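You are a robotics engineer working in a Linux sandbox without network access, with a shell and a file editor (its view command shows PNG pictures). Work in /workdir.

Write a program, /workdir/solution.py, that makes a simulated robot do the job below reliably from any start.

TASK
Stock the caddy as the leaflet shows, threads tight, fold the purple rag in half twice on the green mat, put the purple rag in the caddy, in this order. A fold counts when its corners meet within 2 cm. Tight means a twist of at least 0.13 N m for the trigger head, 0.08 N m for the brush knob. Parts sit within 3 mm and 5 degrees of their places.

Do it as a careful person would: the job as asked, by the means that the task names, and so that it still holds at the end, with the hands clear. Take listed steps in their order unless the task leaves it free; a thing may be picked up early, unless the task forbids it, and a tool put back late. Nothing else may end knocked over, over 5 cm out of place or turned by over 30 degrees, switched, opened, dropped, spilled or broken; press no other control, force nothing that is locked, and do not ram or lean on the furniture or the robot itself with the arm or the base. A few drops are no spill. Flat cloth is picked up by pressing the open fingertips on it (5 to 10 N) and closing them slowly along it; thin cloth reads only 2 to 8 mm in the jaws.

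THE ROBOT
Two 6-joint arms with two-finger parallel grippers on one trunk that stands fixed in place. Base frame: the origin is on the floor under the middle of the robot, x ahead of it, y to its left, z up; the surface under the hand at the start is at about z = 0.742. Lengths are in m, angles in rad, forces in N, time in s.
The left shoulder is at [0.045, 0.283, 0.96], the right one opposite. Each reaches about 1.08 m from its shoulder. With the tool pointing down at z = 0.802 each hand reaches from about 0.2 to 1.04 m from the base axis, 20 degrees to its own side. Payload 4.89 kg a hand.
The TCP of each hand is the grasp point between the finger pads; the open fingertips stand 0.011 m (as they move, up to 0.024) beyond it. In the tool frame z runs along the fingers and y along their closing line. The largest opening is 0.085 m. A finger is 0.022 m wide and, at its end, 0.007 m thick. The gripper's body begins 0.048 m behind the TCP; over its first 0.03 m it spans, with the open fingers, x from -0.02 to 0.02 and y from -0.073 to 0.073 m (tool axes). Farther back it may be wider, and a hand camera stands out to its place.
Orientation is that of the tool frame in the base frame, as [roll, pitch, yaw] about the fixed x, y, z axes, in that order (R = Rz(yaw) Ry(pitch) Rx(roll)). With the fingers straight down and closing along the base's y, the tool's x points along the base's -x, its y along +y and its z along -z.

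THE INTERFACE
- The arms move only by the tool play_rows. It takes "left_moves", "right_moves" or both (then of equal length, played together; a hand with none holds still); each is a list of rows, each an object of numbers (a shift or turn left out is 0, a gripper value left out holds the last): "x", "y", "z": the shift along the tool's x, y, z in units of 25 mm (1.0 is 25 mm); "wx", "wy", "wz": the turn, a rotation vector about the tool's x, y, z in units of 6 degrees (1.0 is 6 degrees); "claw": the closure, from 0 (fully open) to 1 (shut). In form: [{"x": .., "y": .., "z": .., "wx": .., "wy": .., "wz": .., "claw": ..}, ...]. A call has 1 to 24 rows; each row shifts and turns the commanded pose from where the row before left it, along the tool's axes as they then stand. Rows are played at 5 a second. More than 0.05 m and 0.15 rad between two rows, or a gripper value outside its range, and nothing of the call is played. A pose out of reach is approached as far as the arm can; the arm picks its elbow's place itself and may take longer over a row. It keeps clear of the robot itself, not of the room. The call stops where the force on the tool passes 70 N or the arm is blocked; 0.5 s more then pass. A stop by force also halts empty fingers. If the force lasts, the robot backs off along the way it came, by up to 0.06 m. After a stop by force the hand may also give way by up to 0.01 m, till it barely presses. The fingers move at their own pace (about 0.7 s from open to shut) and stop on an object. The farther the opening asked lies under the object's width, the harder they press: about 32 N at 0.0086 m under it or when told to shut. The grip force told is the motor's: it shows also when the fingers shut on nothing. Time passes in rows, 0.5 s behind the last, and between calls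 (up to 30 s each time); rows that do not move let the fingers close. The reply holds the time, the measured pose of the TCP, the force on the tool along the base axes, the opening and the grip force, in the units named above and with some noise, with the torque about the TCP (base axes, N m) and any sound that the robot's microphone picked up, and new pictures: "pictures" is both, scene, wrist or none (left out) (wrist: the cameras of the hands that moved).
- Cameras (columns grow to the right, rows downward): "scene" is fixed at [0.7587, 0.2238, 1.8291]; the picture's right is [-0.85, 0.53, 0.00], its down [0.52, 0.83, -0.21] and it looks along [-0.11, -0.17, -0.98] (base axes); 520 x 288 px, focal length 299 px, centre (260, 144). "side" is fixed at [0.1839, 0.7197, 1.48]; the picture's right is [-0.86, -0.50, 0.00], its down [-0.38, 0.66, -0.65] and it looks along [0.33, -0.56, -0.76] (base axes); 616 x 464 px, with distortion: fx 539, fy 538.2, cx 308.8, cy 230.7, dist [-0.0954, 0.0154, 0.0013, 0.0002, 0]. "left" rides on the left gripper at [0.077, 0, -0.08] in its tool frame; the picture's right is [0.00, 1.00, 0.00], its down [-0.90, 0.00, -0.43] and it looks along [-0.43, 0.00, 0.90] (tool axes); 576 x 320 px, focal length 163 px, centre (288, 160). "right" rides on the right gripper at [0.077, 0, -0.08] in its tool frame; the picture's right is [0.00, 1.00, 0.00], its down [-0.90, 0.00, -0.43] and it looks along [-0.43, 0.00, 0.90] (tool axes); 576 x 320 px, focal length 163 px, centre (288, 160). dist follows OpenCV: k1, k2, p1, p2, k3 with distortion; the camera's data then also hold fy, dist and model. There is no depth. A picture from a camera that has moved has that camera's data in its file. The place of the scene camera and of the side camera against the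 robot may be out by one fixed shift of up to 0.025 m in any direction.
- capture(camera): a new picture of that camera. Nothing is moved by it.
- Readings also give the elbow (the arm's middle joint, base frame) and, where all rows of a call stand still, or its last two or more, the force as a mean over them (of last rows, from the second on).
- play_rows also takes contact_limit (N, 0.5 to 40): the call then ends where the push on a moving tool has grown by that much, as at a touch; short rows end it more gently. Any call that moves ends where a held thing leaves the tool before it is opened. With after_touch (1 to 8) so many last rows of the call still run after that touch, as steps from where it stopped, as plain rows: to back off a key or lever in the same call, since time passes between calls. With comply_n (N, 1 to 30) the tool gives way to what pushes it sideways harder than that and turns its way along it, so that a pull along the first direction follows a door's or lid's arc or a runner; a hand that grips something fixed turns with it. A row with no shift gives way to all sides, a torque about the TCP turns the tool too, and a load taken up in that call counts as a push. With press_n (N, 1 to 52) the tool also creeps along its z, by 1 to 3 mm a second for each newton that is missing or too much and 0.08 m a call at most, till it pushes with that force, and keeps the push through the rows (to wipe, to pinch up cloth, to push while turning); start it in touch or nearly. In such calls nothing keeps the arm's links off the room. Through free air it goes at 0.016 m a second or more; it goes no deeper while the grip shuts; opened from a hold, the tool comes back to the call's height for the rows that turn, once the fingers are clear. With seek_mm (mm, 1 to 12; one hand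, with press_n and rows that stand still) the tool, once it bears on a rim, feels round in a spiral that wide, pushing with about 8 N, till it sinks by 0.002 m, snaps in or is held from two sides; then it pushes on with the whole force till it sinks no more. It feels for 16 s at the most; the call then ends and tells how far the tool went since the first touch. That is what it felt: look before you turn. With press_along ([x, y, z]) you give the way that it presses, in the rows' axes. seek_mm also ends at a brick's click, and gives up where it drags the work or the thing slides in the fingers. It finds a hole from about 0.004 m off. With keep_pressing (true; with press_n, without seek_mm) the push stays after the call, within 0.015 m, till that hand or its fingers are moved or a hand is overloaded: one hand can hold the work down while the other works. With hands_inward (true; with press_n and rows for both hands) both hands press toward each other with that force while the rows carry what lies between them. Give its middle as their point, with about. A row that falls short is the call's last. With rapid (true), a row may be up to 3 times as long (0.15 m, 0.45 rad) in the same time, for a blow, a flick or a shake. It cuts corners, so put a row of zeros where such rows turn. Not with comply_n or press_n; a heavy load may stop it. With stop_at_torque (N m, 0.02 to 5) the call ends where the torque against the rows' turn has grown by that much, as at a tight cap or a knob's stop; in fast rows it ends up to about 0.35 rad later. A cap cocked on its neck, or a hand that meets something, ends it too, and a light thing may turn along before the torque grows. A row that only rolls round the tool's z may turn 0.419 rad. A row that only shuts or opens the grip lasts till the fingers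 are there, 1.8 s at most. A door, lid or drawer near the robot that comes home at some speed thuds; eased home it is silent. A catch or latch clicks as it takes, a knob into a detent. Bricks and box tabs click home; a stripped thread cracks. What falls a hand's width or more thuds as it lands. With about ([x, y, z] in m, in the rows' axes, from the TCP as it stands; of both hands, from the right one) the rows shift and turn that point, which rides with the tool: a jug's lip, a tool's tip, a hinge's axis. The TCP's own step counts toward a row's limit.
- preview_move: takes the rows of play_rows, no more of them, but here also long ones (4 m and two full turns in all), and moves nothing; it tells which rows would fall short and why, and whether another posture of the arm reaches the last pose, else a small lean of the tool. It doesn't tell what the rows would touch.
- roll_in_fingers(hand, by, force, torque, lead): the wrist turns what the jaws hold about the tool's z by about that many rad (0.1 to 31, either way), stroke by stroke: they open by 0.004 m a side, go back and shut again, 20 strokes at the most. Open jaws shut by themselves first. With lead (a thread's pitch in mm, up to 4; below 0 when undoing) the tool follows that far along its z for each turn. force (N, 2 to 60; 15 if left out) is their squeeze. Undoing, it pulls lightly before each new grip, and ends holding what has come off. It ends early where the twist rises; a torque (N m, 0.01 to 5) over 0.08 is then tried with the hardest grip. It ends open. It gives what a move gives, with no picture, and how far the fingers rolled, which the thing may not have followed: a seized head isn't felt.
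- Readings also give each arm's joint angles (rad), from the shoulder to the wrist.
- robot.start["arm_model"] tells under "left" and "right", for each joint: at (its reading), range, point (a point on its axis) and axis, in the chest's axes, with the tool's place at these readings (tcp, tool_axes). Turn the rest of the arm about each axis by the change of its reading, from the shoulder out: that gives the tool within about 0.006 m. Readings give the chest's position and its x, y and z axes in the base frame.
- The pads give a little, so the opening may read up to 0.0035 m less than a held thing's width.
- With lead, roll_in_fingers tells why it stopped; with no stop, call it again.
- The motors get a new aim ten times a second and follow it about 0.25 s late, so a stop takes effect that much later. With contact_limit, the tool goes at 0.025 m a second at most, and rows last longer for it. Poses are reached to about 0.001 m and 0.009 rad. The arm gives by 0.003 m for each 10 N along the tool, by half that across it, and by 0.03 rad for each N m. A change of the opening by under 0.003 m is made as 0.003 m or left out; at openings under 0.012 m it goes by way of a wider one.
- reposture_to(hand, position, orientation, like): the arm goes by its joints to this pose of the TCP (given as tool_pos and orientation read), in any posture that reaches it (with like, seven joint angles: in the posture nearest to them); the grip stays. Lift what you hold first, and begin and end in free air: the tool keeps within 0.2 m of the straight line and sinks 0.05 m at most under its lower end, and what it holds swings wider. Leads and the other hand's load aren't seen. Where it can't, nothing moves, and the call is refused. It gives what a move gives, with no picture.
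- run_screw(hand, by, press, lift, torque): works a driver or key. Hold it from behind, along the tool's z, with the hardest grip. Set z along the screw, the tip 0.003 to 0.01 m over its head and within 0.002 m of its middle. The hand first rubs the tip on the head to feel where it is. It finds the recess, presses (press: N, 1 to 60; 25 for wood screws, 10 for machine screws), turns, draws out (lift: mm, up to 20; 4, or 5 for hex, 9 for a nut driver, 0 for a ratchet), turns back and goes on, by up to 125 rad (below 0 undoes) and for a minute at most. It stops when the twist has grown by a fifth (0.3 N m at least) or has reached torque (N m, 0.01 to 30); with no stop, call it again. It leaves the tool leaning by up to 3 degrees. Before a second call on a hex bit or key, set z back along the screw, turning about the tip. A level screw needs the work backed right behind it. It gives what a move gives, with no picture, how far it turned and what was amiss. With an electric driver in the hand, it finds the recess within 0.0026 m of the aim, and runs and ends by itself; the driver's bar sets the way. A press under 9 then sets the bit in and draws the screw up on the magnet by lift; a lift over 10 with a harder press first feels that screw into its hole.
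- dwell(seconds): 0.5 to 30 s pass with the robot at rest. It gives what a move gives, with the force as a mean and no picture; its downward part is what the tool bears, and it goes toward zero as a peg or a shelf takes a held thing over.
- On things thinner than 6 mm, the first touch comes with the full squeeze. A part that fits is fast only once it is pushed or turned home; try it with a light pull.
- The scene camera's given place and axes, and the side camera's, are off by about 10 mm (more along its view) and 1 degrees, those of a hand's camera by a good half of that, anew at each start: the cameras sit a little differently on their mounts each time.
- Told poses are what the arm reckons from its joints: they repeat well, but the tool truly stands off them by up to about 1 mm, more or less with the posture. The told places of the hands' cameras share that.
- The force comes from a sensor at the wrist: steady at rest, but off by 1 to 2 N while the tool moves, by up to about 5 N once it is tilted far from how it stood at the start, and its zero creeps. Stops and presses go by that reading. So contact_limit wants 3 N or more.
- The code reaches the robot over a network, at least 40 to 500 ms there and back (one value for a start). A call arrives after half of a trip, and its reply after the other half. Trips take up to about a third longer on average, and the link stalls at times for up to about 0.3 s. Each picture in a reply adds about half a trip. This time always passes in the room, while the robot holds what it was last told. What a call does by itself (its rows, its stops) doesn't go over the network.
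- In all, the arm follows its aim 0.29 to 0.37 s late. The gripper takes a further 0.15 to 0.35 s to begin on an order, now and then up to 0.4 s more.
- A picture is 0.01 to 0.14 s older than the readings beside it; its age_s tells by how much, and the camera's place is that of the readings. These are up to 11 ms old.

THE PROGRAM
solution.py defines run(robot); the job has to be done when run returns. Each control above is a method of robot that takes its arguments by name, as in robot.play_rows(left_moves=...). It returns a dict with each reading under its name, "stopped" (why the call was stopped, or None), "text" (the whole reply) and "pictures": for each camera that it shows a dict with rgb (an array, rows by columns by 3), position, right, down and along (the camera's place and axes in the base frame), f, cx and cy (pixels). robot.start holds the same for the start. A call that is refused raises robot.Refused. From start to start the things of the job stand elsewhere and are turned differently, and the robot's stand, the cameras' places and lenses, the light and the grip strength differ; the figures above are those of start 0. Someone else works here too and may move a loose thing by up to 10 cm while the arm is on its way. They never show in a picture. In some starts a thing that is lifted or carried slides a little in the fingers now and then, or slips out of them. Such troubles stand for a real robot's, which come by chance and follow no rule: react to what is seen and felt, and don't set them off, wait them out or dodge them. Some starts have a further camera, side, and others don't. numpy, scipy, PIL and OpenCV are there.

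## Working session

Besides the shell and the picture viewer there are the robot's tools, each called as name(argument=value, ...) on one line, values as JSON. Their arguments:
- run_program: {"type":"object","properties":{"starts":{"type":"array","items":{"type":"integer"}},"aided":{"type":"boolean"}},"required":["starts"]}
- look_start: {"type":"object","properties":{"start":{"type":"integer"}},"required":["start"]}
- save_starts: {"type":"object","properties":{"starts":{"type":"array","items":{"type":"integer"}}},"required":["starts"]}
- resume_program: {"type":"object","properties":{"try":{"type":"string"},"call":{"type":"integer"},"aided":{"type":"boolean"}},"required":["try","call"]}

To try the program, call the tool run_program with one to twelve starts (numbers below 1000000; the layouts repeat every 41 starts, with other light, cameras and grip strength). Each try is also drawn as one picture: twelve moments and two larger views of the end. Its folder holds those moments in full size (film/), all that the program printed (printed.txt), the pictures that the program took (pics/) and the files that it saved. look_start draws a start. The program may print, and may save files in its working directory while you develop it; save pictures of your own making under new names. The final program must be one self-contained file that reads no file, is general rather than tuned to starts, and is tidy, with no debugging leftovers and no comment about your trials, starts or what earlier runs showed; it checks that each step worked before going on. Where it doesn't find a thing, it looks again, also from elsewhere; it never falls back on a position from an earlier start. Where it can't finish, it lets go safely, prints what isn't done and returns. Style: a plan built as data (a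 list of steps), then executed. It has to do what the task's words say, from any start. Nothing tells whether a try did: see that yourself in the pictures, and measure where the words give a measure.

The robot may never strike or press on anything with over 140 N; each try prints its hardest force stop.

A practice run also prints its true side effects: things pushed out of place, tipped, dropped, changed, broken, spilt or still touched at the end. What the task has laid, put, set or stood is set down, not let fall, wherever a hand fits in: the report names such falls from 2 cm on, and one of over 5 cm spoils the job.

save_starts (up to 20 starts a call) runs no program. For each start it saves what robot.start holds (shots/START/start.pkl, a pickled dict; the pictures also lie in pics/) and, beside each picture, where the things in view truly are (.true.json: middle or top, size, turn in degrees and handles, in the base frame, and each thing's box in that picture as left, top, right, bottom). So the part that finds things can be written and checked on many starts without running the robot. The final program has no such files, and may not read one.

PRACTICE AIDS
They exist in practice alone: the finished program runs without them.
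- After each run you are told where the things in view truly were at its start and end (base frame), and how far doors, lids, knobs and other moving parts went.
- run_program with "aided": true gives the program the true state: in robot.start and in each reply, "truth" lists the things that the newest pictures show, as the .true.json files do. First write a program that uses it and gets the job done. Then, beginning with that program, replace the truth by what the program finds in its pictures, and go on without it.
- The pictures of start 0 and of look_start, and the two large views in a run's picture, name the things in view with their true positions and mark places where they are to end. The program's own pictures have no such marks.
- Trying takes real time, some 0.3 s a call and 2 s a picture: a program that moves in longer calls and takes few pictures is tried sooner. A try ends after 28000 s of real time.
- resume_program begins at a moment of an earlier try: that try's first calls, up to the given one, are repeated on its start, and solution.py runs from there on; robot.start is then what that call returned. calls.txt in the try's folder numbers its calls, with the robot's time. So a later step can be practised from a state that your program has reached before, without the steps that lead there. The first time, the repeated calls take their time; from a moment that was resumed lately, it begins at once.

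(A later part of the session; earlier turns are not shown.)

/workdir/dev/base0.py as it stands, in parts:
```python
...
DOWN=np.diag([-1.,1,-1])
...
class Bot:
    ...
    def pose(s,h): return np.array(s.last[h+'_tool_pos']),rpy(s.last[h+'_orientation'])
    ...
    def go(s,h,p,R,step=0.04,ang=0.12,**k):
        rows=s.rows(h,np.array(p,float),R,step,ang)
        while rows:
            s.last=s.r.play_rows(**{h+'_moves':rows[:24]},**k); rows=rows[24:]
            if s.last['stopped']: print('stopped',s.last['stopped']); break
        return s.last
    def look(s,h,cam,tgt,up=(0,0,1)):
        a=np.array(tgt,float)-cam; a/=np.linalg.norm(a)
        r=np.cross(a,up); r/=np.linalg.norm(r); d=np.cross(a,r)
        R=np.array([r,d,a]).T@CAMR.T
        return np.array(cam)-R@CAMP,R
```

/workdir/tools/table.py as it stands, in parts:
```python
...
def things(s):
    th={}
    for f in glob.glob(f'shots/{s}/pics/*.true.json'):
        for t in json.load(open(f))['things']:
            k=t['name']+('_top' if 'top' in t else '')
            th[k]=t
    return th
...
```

run_program(starts=[1], aided=true)

```text
start 1: the program ran to its end; ended at 16 s after 16 calls; force stops 0; side effects: none; picture: runs/004_start1/film.png
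truly, at the start (base frame, m): square bottle middle [0.565, -0.099, 0.806], turned 4.0 degrees; dip tube middle [0.55, 0.4, 0.814], turned -90.0 degrees; seat brush middle [0.565, -0.409, 0.765], turned 138.0 degrees; roller handle middle [0.838, 0.432, 0.818], turned -113.0 degrees; lint roll middle [0.511, -0.244, 0.78], turned 77.0 degrees; roll cover middle [0.771, -0.198, 0.78], turned -177.0 degrees; trigger head middle [0.685, 0.471, 0.756], turned 161.0 degrees; brush knob middle [0.708, -0.225, 0.755], turned -111.0 degrees; purple rag middle [0.699, -0.068, 0.761], its own corners [[0.671, -0.062, 0.744], [0.636, -0.149, 0.78], [0.665, -0.175, 0.744], [0.814, -0.041, 0.744]], 37% lying open; green mat top [0.65, -0.01, 0.742], turned 90.0 degrees; caddy top [0.714, 0.222, 0.747], turned -69.0 degrees; caddy middle [0.675, 0.207, 0.766], turned 111.0 degrees; waste tank middle [0.76, 0.53, 0.79], turned -90.0 degrees; tank lid middle [0.635, 0.53, 0.756], turned -90.0 degrees; chair kit leaflet middle [0.973, -0.059, 0.873], turned -88.0 degrees; vent cap middle [0.525, 0.555, 0.753], turned -90.0 degrees
truly, at the end (base frame, m): square bottle middle [0.565, -0.099, 0.806], turned 4.0 degrees; dip tube middle [0.55, 0.4, 0.814], turned -90.0 degrees; seat brush middle [0.565, -0.409, 0.765], turned 138.0 degrees; roller handle middle [0.838, 0.432, 0.818], turned -113.0 degrees; lint roll middle [0.511, -0.244, 0.78], turned 77.0 degrees; roll cover middle [0.771, -0.198, 0.78], turned -177.0 degrees; trigger head middle [0.685, 0.471, 0.756], turned 161.0 degrees; brush knob middle [0.708, -0.225, 0.755], turned -111.0 degrees; purple rag middle [0.699, -0.068, 0.761], its own corners [[0.671, -0.062, 0.744], [0.636, -0.149, 0.78], [0.665, -0.175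, 0.744], [0.814, -0.041, 0.744]], 37% lying open; green mat top [0.65, -0.01, 0.742], turned 90.0 degrees; caddy top [0.714, 0.222, 0.747], turned -69.0 degrees; chair kit leaflet middle [0.973, -0.059, 0.873], turned -88.0 degrees; caddy middle [0.675, 0.207, 0.766], turned 111.0 degrees; vent cap middle [0.525, 0.555, 0.753], turned -90.0 degrees; tank lid middle [0.635, 0.53, 0.756], turned -90.0 degrees; foam filter middle [0.555, 0.645, 0.751], turned -90.0 degrees
/workdir/runs/004_start1 ['.link', 'solution.py', 'printed.txt', 'pics'] 3.13.15 (main, Aug  5 2026, 12:25:43) [GCC 15.3.0] 4.12.0 2.3.5
['Refused', '_answer', '_n', 'start']
clock: 2.4
left_tool_pos: [0.4997, 0.4497, 1.0998]
left_orientation: [3.142, 0.004, 3.142]
left_contact_force: [0.0, -0.2, 0.2]
left_moment: [0.04, -0.01, -0.01]
left_width: 0.0851
left_grip_force: 0.0
left_joint angles: [-0.377, -0.168, 0.0, 1.834, 1.669, 1.569, -0.377]
left_elbow: [-0.0041, 0.387, 1.379]
right_tool_pos: [0.5092, -0.2331, 1.0766]
right_orientation: [-3.141, 0.0, -3.14]
right_contact_force: [0.2, 0.5, -0.2]
right_moment: [-0.07, 0.03, 0.0]
right_width: 0.0851
right_grip_force: 0.1
right_joint angles: [0.115, -0.044, 0.0, 1.784, 1.74, 1.571, 0.113]
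right_elbow: [0.0402, -0.4151, 1.3849]
left joints allow a turn about the tool's z of: [2.618, -3.316]
chest position: [0.0, 0.0001, 0.9599]
chest axes: [[1.0, 0.0001, 0.0], [-0.0001, 1.0, 0.0], [0.0, 0.0, 1.0]]
[ 0.86829648 -0.059       0.99300227] [ 0.47855409  0.         -0.87807996]
[0.8691, -0.0599, 0.994] [0.305, 0.787, 0.0, 1.038, 2.306, 1.712, 0.272] 6.4 4.122169256210327
[0.97659648 0.061      0.98850227] [ 0.47855409  0.         -0.87807996]
[0.9473, 0.03, 0.989] [0.377, 1.311, 0.0, 0.038, 1.822, 1.749, 0.335] 8.2 5.465301752090454
[ 0.97659648 -0.059       0.98850227] [ 0.47855409  0.         -0.87807996]
[0.9769, -0.0595, 0.9896] [0.271, 1.148, 0.0, 0.37, 2.005, 1.698, 0.239] 9.7 6.715359210968018
[ 0.97659648 -0.179       0.98850227] [ 0.47855409  0.         -0.87807996]
[0.9766, -0.179, 0.9884] [0.131, 0.963, 0.0, 0.733, 2.189, 1.632, 0.119] 11.3 7.89708685874939
[ 0.92939648 -0.179       0.92370227] [ 0.47855409  0.         -0.87807996]
[0.9295, -0.1793, 0.9238] [0.138, 0.876, 0.0, 1.066, 2.435, 1.634, 0.117] 13.0 9.241197109222412
[ 0.92939648 -0.059       0.92370227] [ 0.47855409  0.         -0.87807996]
[0.9296, -0.0588, 0.9233] [0.286, 0.998, 0.0, 0.834, 2.316, 1.71, 0.255] 14.7 10.518047094345093
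[0.92939648 0.061      0.92370227] [ 0.47855409  0.         -0.87807996]
[0.929, 0.0609, 0.9238] [0.417, 1.243, 0.0, 0.34, 2.044, 1.768, 0.374] 16.2 11.73753809928894
dict_keys(['stopped', 'text', 'taken', 'truth', 'pictures'])
```

```bash
cd /workdir; ls runs/004_start1 runs/004_start1/pics runs/004_start1/film; cat runs/004_start1/calls.txt | head -5 | cut -c1-200; cat > tools/mont.py <<'E'
import sys,cv2,numpy as np
# mont.py out cols scale [rot] files...
out,cols,sc=sys.argv[1],int(sys.argv[2]),float(sys.argv[3]); fs=sys.argv[4:]
rot=False;crop=None
if fs[0]=='rot': rot=True; fs=fs[1:]
if fs[0].startswith('crop='): crop=[int(v) for v in fs[0][5:].split(',')]; fs=fs[1:]
ims=[]
for f in fs:
    a=cv2.imread(f)
    if crop: a=a[crop[1]:crop[3],crop[0]:crop[2]]
    if rot: a=a[::-1,::-1]
    a=cv2.resize(a,None,fx=sc,fy=sc,interpolation=cv2.INTER_CUBIC if sc>=1 else cv2.INTER_AREA)
    p=f.split('/'); lab=(p[1] if len(p)>2 else '')+' '+p[-1][:-4]
    cv2.putText(a,lab,(3,12),0,0.4,(0,255,255),1)
    ims.append(a)
H=max(a.shape[0] for a in ims);W=max(a.shape[1] for a in ims)
rows=(len(ims)+cols-1)//cols
M=np.zeros((rows*H,cols*W,3),np.uint8)
for i,a in enumerate(ims): M[i//cols*H:i//cols*H+a.shape[0],i%cols*W:i%cols*W+a.shape[1]]=a
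cv2.imwrite(out,M)
E
python3 tools/mont.py view/a.png 2 1.6 rot crop=90,0,490,260 $(ls runs/004_start1/pics/*right.png | tail -7 | head -6)
```

```text
runs/004_start1:
calls.txt
film
film.png
pics
printed.txt
solution.py

runs/004_start1/film:
00_0s.png
01_0s.png
02_6s.png
03_6s.png
04_6s.png
05_6s.png
06_11s.png
07_11s.png
08_11s.png
09_11s.png
10_16s.png
11_16s.png

runs/004_start1/pics:
000_left.json
000_left.png
000_right.json
000_right.png
000_scene.json
000_scene.png
000_side.json
000_side.png
005_right.json
005_right.png
007_right.json
007_right.png
009_right.json
009_right.png
011_right.json
011_right.png
014_right.json
014_right.png
016_right.json
016_right.png
018_right.json
018_right.png
1 2.4 s play_rows
2 4.2 s play_rows
3 6.4 s play_rows
4 6.5 s capture
5 8.2 s play_rows
```

View /workdir/view/a.png

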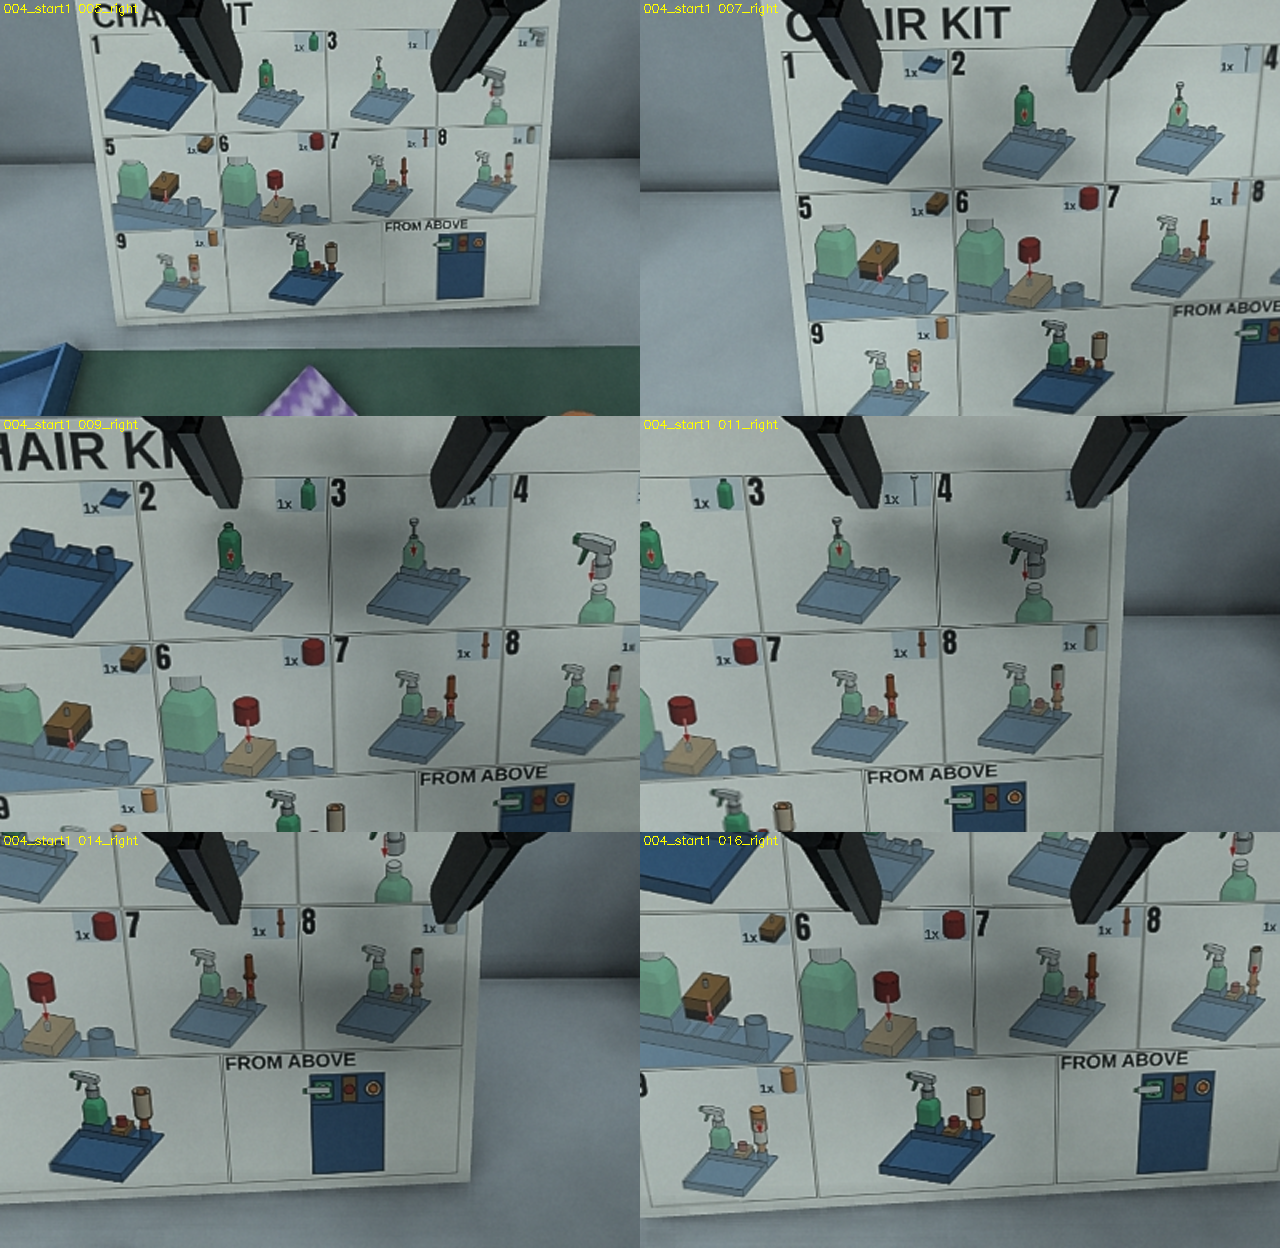

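```bash
cd /workdir; python3 -c "
import cv2,numpy as np
a=cv2.imread('runs/004_start1/pics/016_right.png')[0:260,90:490][::-1,::-1]
b=cv2.imread('runs/004_start1/pics/014_right.png')[0:260,90:490][::-1,::-1]
def z(im,x,y): return cv2.resize(im[y:y+80,x:x+66],None,fx=6,fy=6,interpolation=cv2.INTER_LANCZOS4)
M=np.vstack([np.hstack([z(a,28,140),z(a,158,140),z(a,305,140)]),np.hstack([z(b,100,55),z(b,215,55),z(b,40,140)])])
cv2.imwrite('view/a.png',M)"
```

```text
(no output)
```

View /workdir/view/a.png

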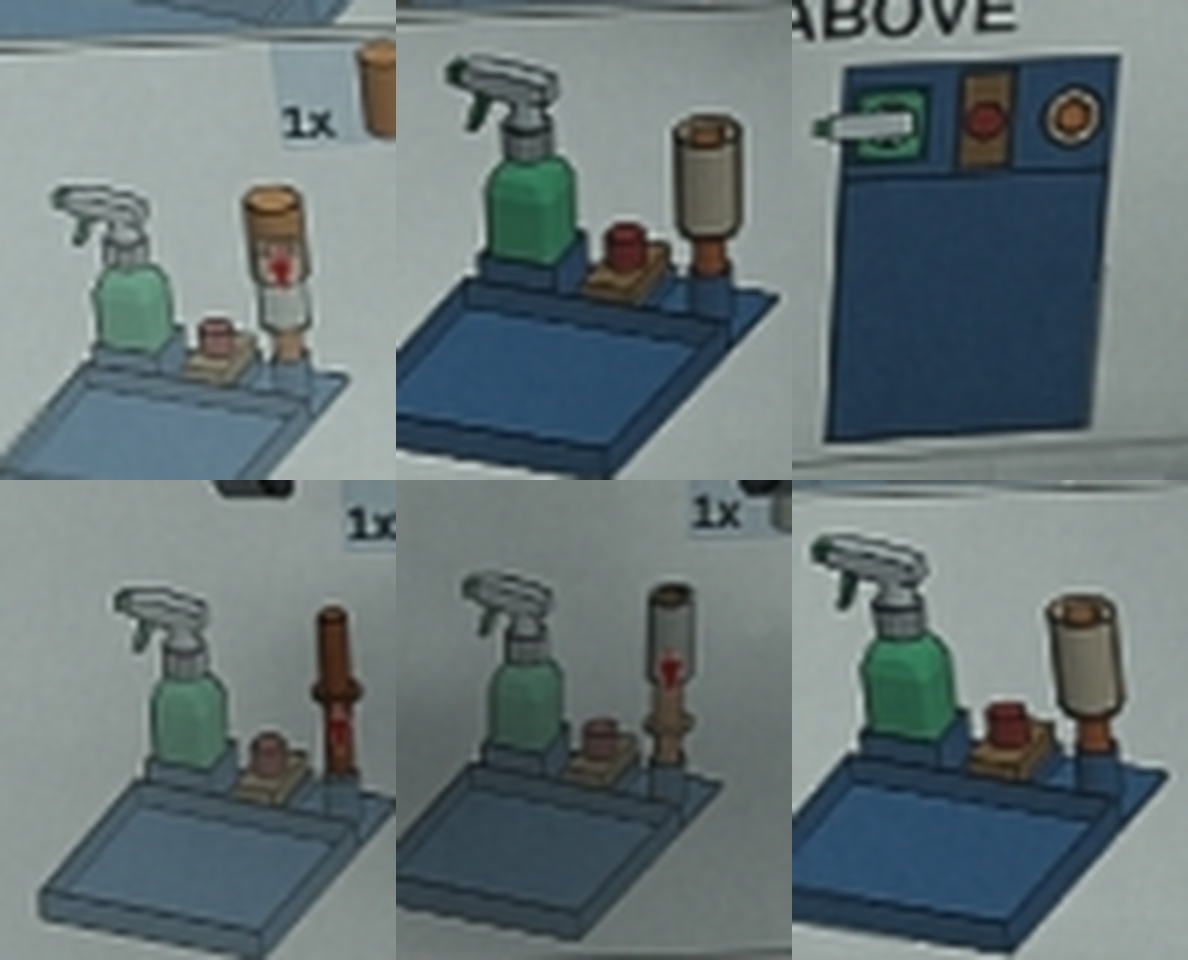

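```bash
cd /workdir; cat > tools/geo.py <<'E'
import numpy as np,json,cv2
def loadcam(path):
    c=json.load(open(path[:-4]+'.json')); c['rgb']=cv2.imread(path)[:,:,::-1].copy()
    for k in ('position','right','down','along'): c[k]=np.array(c[k])
    return c
def proj(c,P):
    d=np.asarray(P,float)-c['position']; z=d@c['along']; x=d@c['right']/z; y=d@c['down']/z
    if 'dist' in c:
        k1,k2,p1,p2,k3=c['dist']; r2=x*x+y*y; f=1+k1*r2+k2*r2**2+k3*r2**3
        x,y=x*f+2*p1*x*y+p2*(r2+2*x*x),y*f+p1*(r2+2*y*y)+2*p2*x*y
    return np.stack([c['cx']+c['f']*x,c['cy']+c.get('fy',c['f'])*y],-1)
E
python3 - <<'E'
import sys; sys.path.insert(0,'tools')
from geo import *; from table import things
ims=[]
for s in [12,18,20,21,22,25,40,30,32,8,36,37]:
    th=things(s); c=loadcam(f'shots/{s}/pics/000_side.png')
    m=(np.array(th['roller handle']['centre'])+th['trigger head']['centre'])/2
    u,v=proj(c,m).astype(int); u=np.clip(u,100,616-100); v=np.clip(v,85,464-85)
    a=cv2.resize(c['rgb'][v-85:v+85,u-100:u+100,::-1],None,fx=1.8,fy=1.8,interpolation=cv2.INTER_CUBIC)
    cv2.putText(a,str(s),(3,14),0,.5,(0,255,255)); ims.append(a)
cv2.imwrite('view/a.png',np.vstack([np.hstack(ims[i:i+4]) for i in (0,4,8)]))
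E
```

```text
(no output)
```

View /workdir/view/a.png

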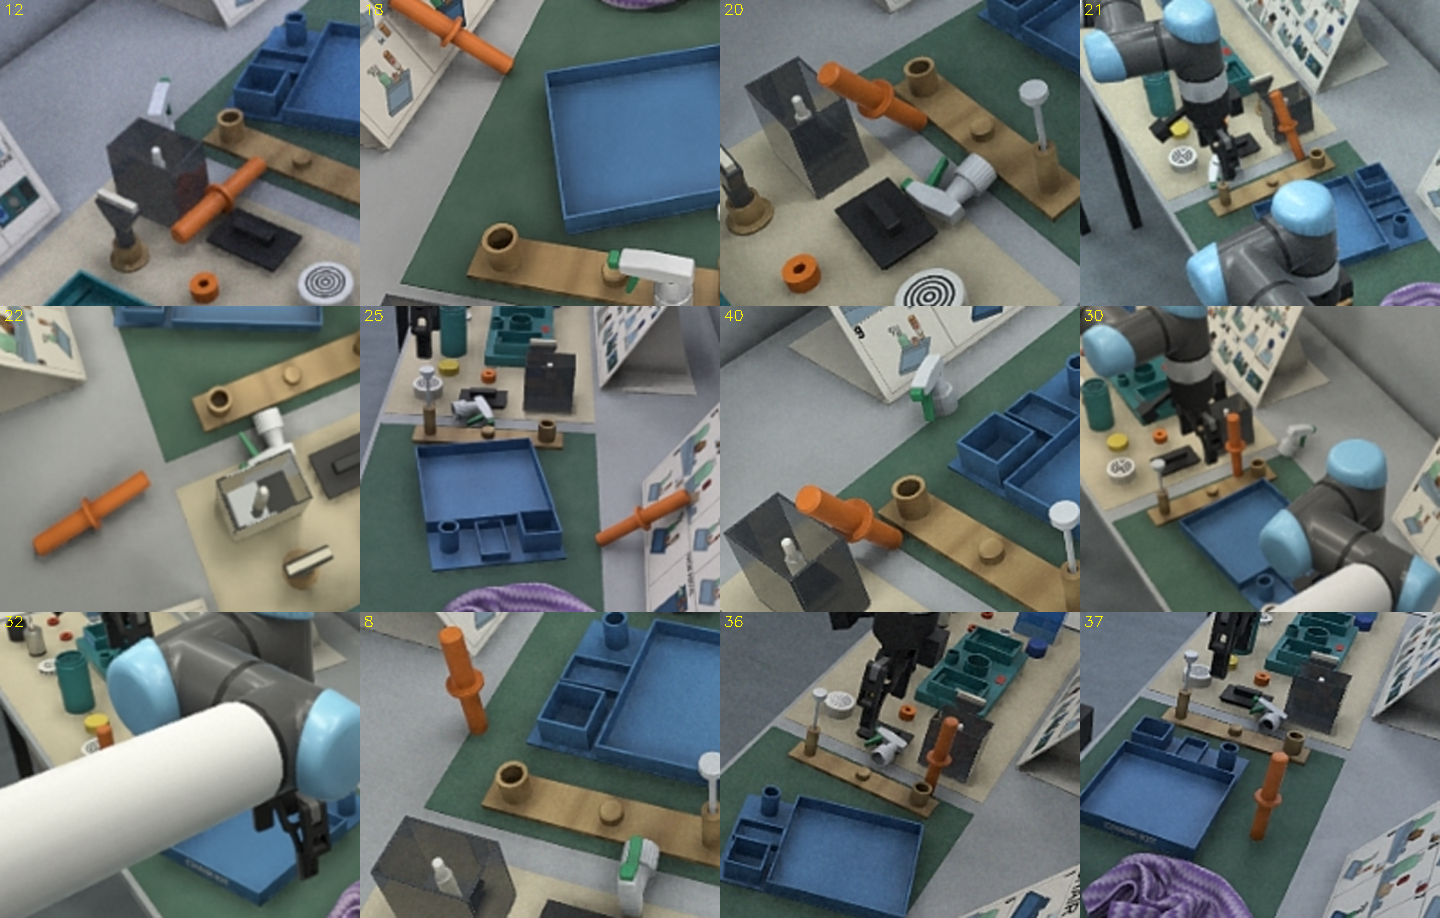

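```bash
cd /workdir; which gcc g++ cc clang; python3 -c "
import pkgutil; print([m.name for m in pkgutil.iter_modules() if 'site-packages' in str(m.module_finder)])"
python3 - <<'E'
import pickle,numpy as np
from scipy.spatial.transform import Rotation as Rot
np.set_printoptions(precision=4,suppress=True,linewidth=200)
for s in list(range(0,60,4)):
    d=pickle.load(open(f'shots/{s}/start.pkl','rb'))
    o=[s]
    for h in ('left','right'):
        c=d['pictures'][h]; R=Rot.from_euler('xyz',d[h+'_orientation']).as_matrix()
        o+=[R.T@(c['position']-d[h+'_tool_pos']),R.T@c['along'],c['f'],c['rgb'].shape[:2],'dist' in c]
    c=d['pictures']['scene']; o+=[c['position'],c['f'],c['rgb'].shape[:2]]
    print(*o)
E
cat > dev/e2.py <<'E'
def run(robot):
    b=Bot(robot)
    T={t['name']+('_top' if 'top' in t else ''):t for t in robot.start['truth']}
    def orbit(h,c,d,views):
        for az,el in views:
            az,el=np.radians([az,el])
            v=np.array([-np.cos(az)*np.cos(el),-np.sin(az)*np.cos(el),np.sin(el)])
            # camera at c+d*v, target seen in the upper part of the picture
            p,R=b.look(h,c+d*v,c,up=np.array([-np.cos(az),-np.sin(az),0])*np.sin(el)-np.array([0,0,1])*np.cos(el))
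            b.go(h,p,R)
            r=robot.capture(camera=h)
            print(h,np.round(p,3),b.last[h+'_tool_pos'],r['taken'])
    b.go('right',[0.5,-0.45,1.1],DOWN)
    for n,d in [('trigger head',0.2),('roller handle',0.24),('dip tube',0.22)]:
        c=np.array(T[n]['centre'])
        orbit('left',c,d,[(0,80),(-50,45),(0,50),(50,45)] if n!='trigger head' else [(0,80),(-50,60),(0,60),(50,60)])
        b.go('left',b.pose('left')[0]*[1,1,0]+[0,0,1.05],DOWN)
    orbit('left',np.array([0.66,0.215,0.76]),0.2,[(0,85),(-60,55),(0,55),(60,55)])
    orbit('left',np.array([0.56,0.215,0.76]),0.3,[(0,85),(-60,55),(0,55),(60,55)])
    b.go('left',[0.5,0.45,1.1],DOWN)
    for n,d in [('square bottle',0.22),('roll cover',0.2),('brush knob',0.17),('seat brush',0.18),('lint roll',0.19)]:
        c=np.array(T[n]['centre'])
        orbit('right',c,d,[(0,85),(-50,50),(0,50),(50,50)])
        b.go('right',b.pose('right')[0]*[1,1,0]+[0,0,1.05],DOWN)
E
cat dev/base0.py dev/e2.py > solution.py
```

```text
['OpenGL', 'PIL', 'absl', 'etils', 'fsspec', 'glfw', 'importlib_resources', 'mujoco', 'numpy', 'scipy', 'typing_extensions', 'zipp']
0 [ 0.0778 -0.0002 -0.081 ] [-0.4278 -0.0006  0.9039] 162.8 (320, 576) False [ 0.076  -0.0003 -0.0805] [-0.4283 -0.0021  0.9036] 162.8 (320, 576) False [0.7587 0.2238 1.8291] 299.1 (288, 520)
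4 [ 0.0763  0.0002 -0.0806] [-0.4314  0.0019  0.9022] 162.8 (320, 576) False [ 0.0776  0.0003 -0.0803] [-0.4306  0.001   0.9025] 162.8 (320, 576) False [ 0.2184 -0.0749  1.82  ] 376.2 (288, 520)
8 [ 0.0762 -0.0008 -0.08  ] [-0.4294 -0.0001  0.9032] 162.8 (320, 576) False [ 0.077   0.0007 -0.0804] [-0.4299  0.0007  0.9028] 162.8 (320, 576) False [ 0.373  -0.1846  1.8566] 392.1 (288, 520)
12 [ 0.0761  0.0006 -0.0812] [-0.4296  0.0009  0.903 ] 162.8 (320, 576) False [ 0.0779 -0.0003 -0.0806] [-0.4304  0.0015  0.9026] 162.8 (320, 576) False [ 0.1792 -0.0456  2.2499] 395.6 (288, 520)
16 [ 0.0768  0.001  -0.0809] [-0.4286 -0.      0.9036] 162.8 (320, 576) False [ 0.0774 -0.0011 -0.0805] [-0.4295 -0.0011  0.9031] 162.8 (320, 576) False [ 0.7026 -0.1932  1.8619] 274.5 (288, 520)
20 [ 0.0763  0.0008 -0.0809] [-0.4311 -0.      0.9023] 162.8 (320, 576) False [ 0.078  -0.0006 -0.0804] [-0.4309  0.0001  0.9024] 162.8 (320, 576) False [ 0.8646 -0.0031  1.8706] 290.7 (288, 520)
24 [ 0.0761  0.     -0.0806] [-0.4307  0.0005  0.9025] 162.8 (320, 576) False [ 0.0776  0.0004 -0.0804] [-0.431   0.0014  0.9023] 162.8 (320, 576) False [0.8027 0.2978 1.7983] 300.8 (288, 520)
28 [ 0.0765  0.0008 -0.0807] [-0.4302  0.0001  0.9028] 162.8 (320, 576) False [ 0.0776 -0.0006 -0.0803] [-0.4316  0.0012  0.9021] 162.8 (320, 576) False [0.5128 0.0751 1.8642] 335.4 (288, 520)
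32 [ 0.0764  0.0002 -0.0809] [-0.4296 -0.0012  0.9031] 162.8 (320, 576) False [ 0.0776  0.0008 -0.0804] [-0.4307 -0.0012  0.9024] 162.8 (320, 576) False [0.8296 0.0142 2.232 ] 395.6 (288, 520)
36 [ 0.0774 -0.0009 -0.0808] [-0.429   0.0006  0.9034] 162.8 (320, 576) False [ 0.076   0.0002 -0.0807] [-0.4279  0.0002  0.9039] 162.8 (320, 576) False [ 0.3468 -0.0873  1.8531] 379.5 (288, 520)
40 [ 0.0764  0.0001 -0.0803] [-0.4314  0.0002  0.9022] 162.8 (320, 576) False [ 0.0777  0.0002 -0.0804] [-0.4314 -0.0007  0.9021] 162.8 (320, 576) False [0.8189 0.3721 1.843 ] 280.4 (288, 520)
44 [ 0.0775 -0.001  -0.0808] [-0.4288  0.0021  0.9033] 162.8 (320, 576) False [ 0.0761  0.0006 -0.0807] [-0.4293  0.0017  0.9032] 162.8 (320, 576) False [ 0.4224 -0.0182  1.8445] 336.0 (288, 520)
48 [ 0.0766  0.0011 -0.0812] [-0.4294  0.0004  0.9032] 162.8 (320, 576) False [ 0.0772 -0.0008 -0.0804] [-0.4304  0.0003  0.9027] 162.8 (320, 576) False [0.6897 0.1756 1.8422] 262.5 (288, 520)
52 [ 0.0767 -0.0007 -0.0812] [-0.4302  0.0004  0.9028] 162.8 (320, 576) False [ 0.0764  0.0011 -0.0807] [-0.4304 -0.001   0.9026] 162.8 (320, 576) False [ 0.3596 -0.0809  1.7916] 395.6 (288, 520)
56 [ 0.0763  0.0008 -0.0811] [-0.4308  0.0009  0.9025] 162.8 (320, 576) False [ 0.0775 -0.0006 -0.0807] [-0.4314  0.0007  0.9021] 162.8 (320, 576) False [ 0.156  -0.2726  2.1352] 395.6 (288, 520)which: no gcc in (/usr/local/sbin:/usr/local/bin:/usr/sbin:/usr/bin:/sbin:/bin)
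which: no g++ in (/usr/local/sbin:/usr/local/bin:/usr/sbin:/usr/bin:/sbin:/bin)
which: no cc in (/usr/local/sbin:/usr/local/bin:/usr/sbin:/usr/bin:/sbin:/bin)
which: no clang in (/usr/local/sbin:/usr/local/bin:/usr/sbin:/usr/bin:/sbin:/bin)
```

run_program(starts=[0], aided=true)

```text
start 0: the program ran to its end; ended at 141 s after 90 calls; force stops 0; side effects: none; picture: runs/005_start0/film.png
truly, at the start (base frame, m): square bottle middle [0.778, -0.383, 0.806], turned 91.0 degrees; dip tube middle [0.5, 0.45, 0.814], turned -90.0 degrees; seat brush middle [0.528, -0.175, 0.765], turned 142.0 degrees; roller handle middle [0.628, 0.392, 0.818], turned 167.0 degrees; lint roll middle [0.482, -0.044, 0.78], turned 25.0 degrees; roll cover middle [0.648, -0.262, 0.78], turned -99.0 degrees; trigger head middle [0.778, 0.413, 0.775], turned 27.0 degrees; brush knob middle [0.545, -0.349, 0.755], turned 1.0 degrees; purple rag middle [0.649, -0.018, 0.761], its own corners [[0.621, -0.012, 0.744], [0.586, -0.099, 0.78], [0.615, -0.125, 0.744], [0.764, 0.009, 0.744]], 37% lying open; green mat top [0.6, 0.04, 0.742], turned 90.0 degrees; caddy top [0.522, 0.233, 0.747], turned 83.0 degrees; caddy middle [0.564, 0.228, 0.766], turned -97.0 degrees; torch middle [0.824, -0.5, 0.883], turned -90.0 degrees; red plug middle [0.634, -0.471, 0.747], turned 90.0 degrees; red plug middle [0.634, -0.517, 0.747], turned 90.0 degrees; red lead middle [0.519, -0.494, 0.743]
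truly, at the end (base frame, m): square bottle middle [0.778, -0.383, 0.806], turned 91.0 degrees; dip tube middle [0.5, 0.45, 0.814], turned -90.0 degrees; seat brush middle [0.528, -0.175, 0.765], turned 142.0 degrees; roller handle middle [0.628, 0.392, 0.818], turned 167.0 degrees; lint roll middle [0.482, -0.044, 0.78], turned 25.0 degrees; roll cover middle [0.648, -0.262, 0.78], turned -99.0 degrees; trigger head middle [0.778, 0.413, 0.775], turned 27.0 degrees; brush knob middle [0.545, -0.349, 0.755], turned 1.0 degrees; purple rag middle [0.649, -0.018, 0.761], its own corners [[0.621, -0.012, 0.744], [0.586, -0.099, 0.78], [0.615, -0.125, 0.744], [0.764, 0.009, 0.744]], 37% lying open; green mat top [0.6, 0.04, 0.742], turned 90.0 degrees; caddy top [0.522, 0.233, 0.747], turned 83.0 degrees; vent cap middle [0.475, 0.605, 0.753], turned -90.0 degrees; tank lid middle [0.585, 0.58, 0.756], turned -90.0 degrees; waste tank middle [0.71, 0.58, 0.79], turned -90.0 degrees; brush nozzle middle [0.695, 0.665, 0.791], turned 0.0 degrees; float middle [0.59, 0.665, 0.751], turned -90.0 degrees
left [0.796 0.413 0.874] [0.7962, 0.4136, 0.875] 
left [0.767 0.426 0.875] [0.767, 0.4258, 0.8742] 
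left [0.761 0.413 0.875] [0.7617, 0.4129, 0.8744] 
left [0.767 0.4   0.875] [0.767, 0.4004, 0.8756] 
left [0.639 0.392 0.957] [0.6395, 0.3918, 0.9576] 
left [0.583 0.446 0.938] [0.5828, 0.4458, 0.9384] 
left [0.568 0.392 0.944] [0.5688, 0.3916, 0.9438] 
left [0.583 0.338 0.938] [0.5827, 0.3389, 0.9382] 
left [0.515 0.45  0.933] [0.5149, 0.4512, 0.9336] 
left [0.464 0.493 0.92 ] [0.4643, 0.493, 0.9209] 
left [0.453 0.45  0.925] [0.4536, 0.4506, 0.9244] 
left [0.464 0.407 0.92 ] [0.4639, 0.4072, 0.9202] 
left [0.687 0.215 0.857] [0.6869, 0.2154, 0.8559] 
left [0.647 0.237 0.858] [0.6473, 0.2376, 0.858] 
left [0.635 0.215 0.858] [0.6345, 0.2141, 0.8579] 
left [0.647 0.193 0.858] [0.6475, 0.1935, 0.858] 
left [0.578 0.215 0.957] [0.5779, 0.2153, 0.9569] 
left [0.519 0.287 0.94 ] [0.519, 0.2866, 0.9404] 
left [0.477 0.215 0.94 ] [0.4763, 0.2155, 0.9398] 
left [0.519 0.143 0.94 ] [0.5186, 0.1434, 0.9396] 
right [ 0.803 -0.383  0.923] [0.8031, -0.3832, 0.9228] 
right [ 0.748 -0.347  0.917] [0.7477, -0.348, 0.9172] 
right [ 0.731 -0.383  0.917] [0.732, -0.3829, 0.9168] 
right [ 0.748 -0.419  0.917] [0.7475, -0.4186, 0.9162] 
right [ 0.675 -0.262  0.877] [0.6753, -0.2617, 0.8778] 
right [ 0.626 -0.236  0.875] [0.6261, -0.2368, 0.8761] 
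right [ 0.614 -0.262  0.875] [0.6135, -0.2615, 0.8746] 
right [ 0.626 -0.288  0.875] [0.6268, -0.2879, 0.8758] 
right [ 0.575 -0.349  0.823] [0.5759, -0.3503, 0.8228] 
right [ 0.536 -0.338  0.827] [0.5357, -0.3379, 0.8279] 
right [ 0.53  -0.349  0.827] [0.5303, -0.3484, 0.8271] 
right [ 0.536 -0.36   0.827] [0.5357, -0.3608, 0.827] 
right [ 0.557 -0.175  0.843] [0.5575, -0.1748, 0.8434] 
right [ 0.515 -0.159  0.845] [0.5142, -0.1593, 0.845] 
right [ 0.507 -0.175  0.845] [0.5073, -0.1741, 0.8447] 
right [ 0.515 -0.191  0.845] [0.5144, -0.1917, 0.845] 
right [ 0.51  -0.044  0.867] [0.5099, -0.0442, 0.8674] 
right [ 0.464 -0.023  0.868] [0.4648, -0.0232, 0.8678] 
right [ 0.455 -0.044  0.868] [0.4543, -0.0438, 0.8669] 
right [ 0.464 -0.065  0.868] [0.4648, -0.0649, 0.8676]
```

```bash
cd /workdir; L=($(ls runs/005_start0/pics/*left.png | tail -n +2)); R=($(ls runs/005_start0/pics/*right.png | tail -n +2)); echo ${L[@]##*/}; python3 tools/mont.py view/a.png 4 2.2 rot crop=208,75,368,245 ${L[@]:0:12};  python3 tools/mont.py view/b.png 4 2.4 rot crop=218,100,358,220 ${R[@]}; python3 tools/mont.py view/c.png 3 1.3 rot crop=120,0,456,290 ${L[@]:12:6}
```

```text
004_left.png 006_left.png 009_left.png 011_left.png 015_left.png 017_left.png 020_left.png 022_left.png 026_left.png 029_left.png 031_left.png 034_left.png 038_left.png 040_left.png 043_left.png 045_left.png 048_left.png 050_left.png 053_left.png 055_left.png
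```

View /workdir/view/a.png

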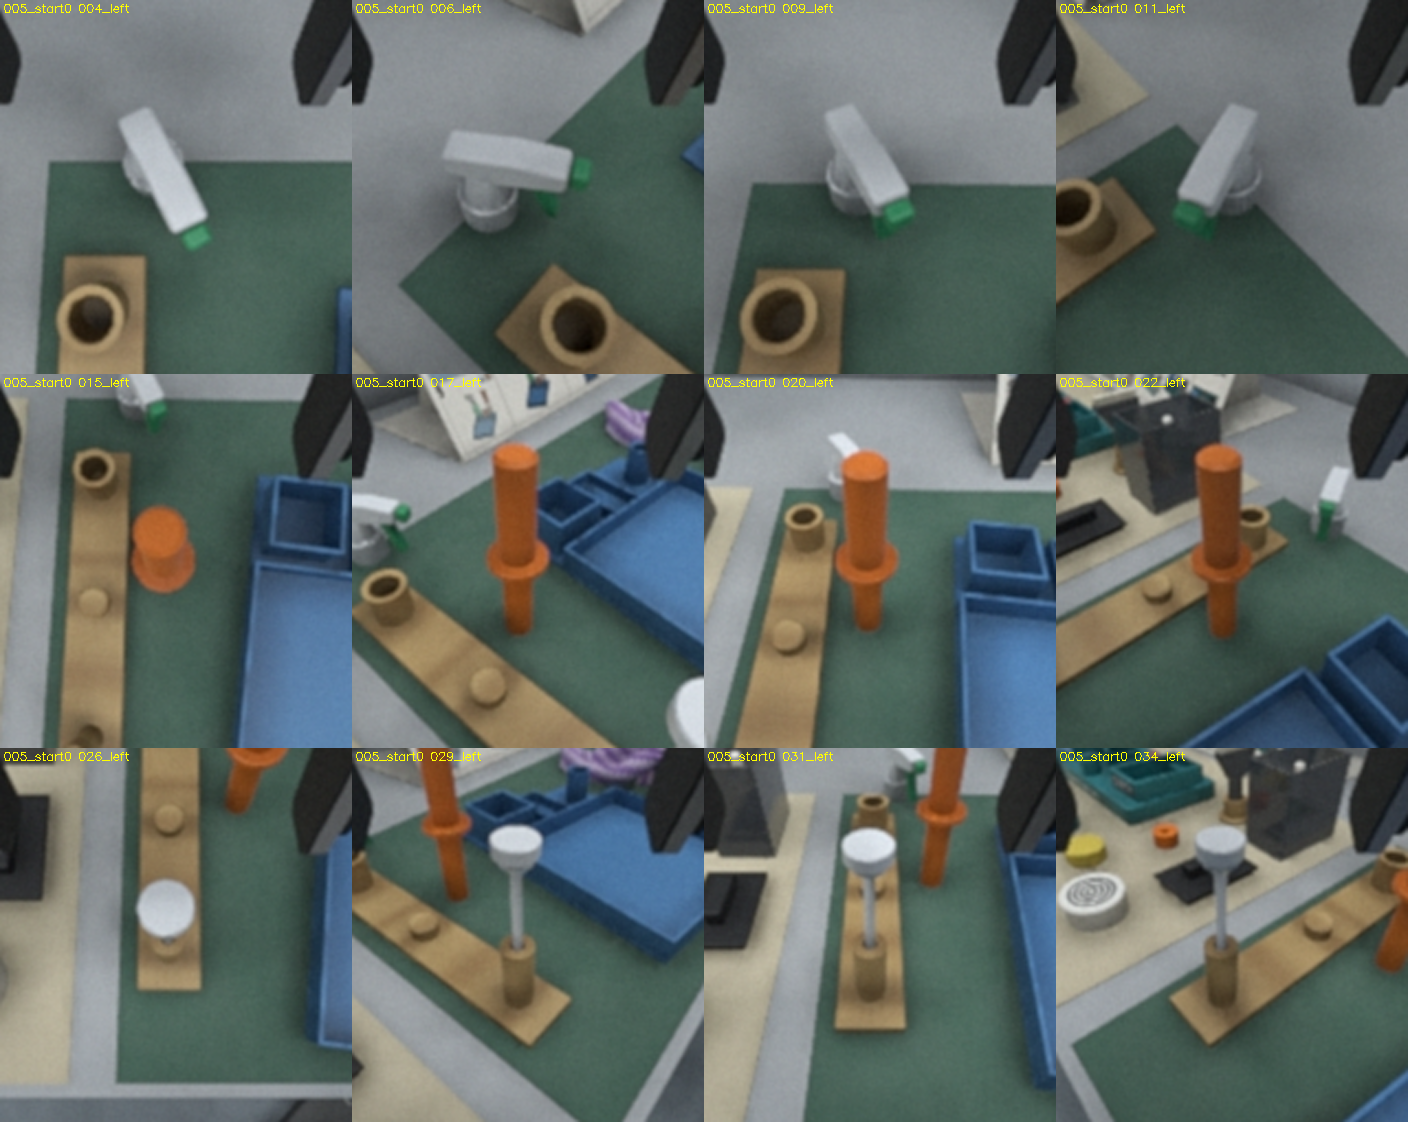

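View /workdir/view/b.png

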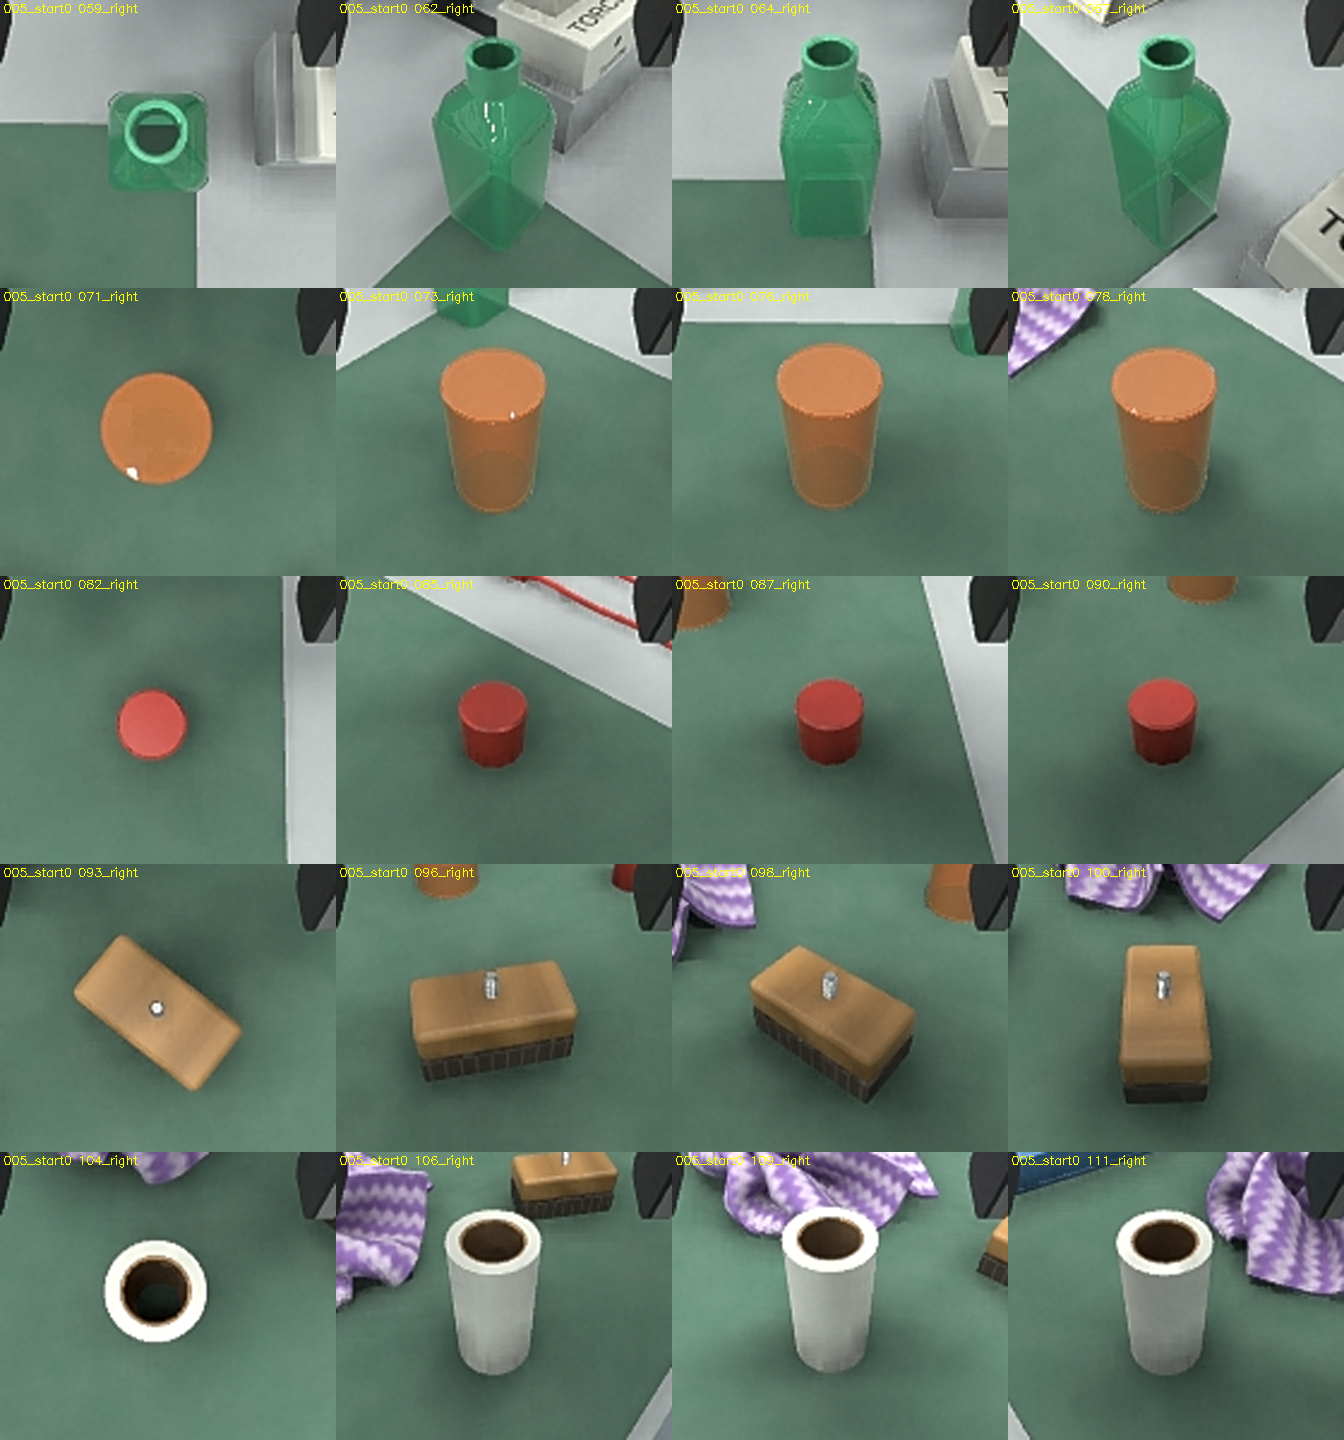

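View /workdir/view/c.png

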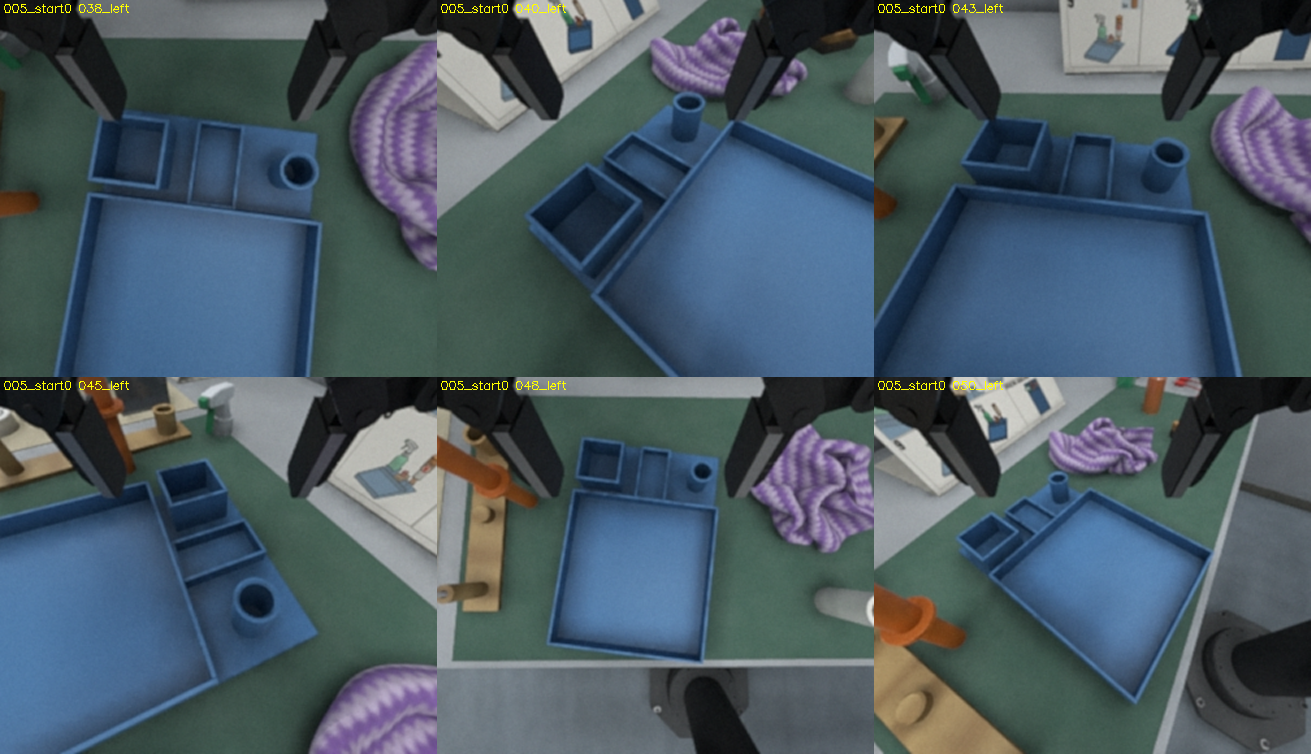

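```bash
cd /workdir; python3 tools/mont.py view/a.png 3 0.9 rot $(for s in 4 7 10 13 16 19 22 25 28 31 34 37; do echo shots/$s/pics/000_left.png; done)
```

```text
(no output)
```

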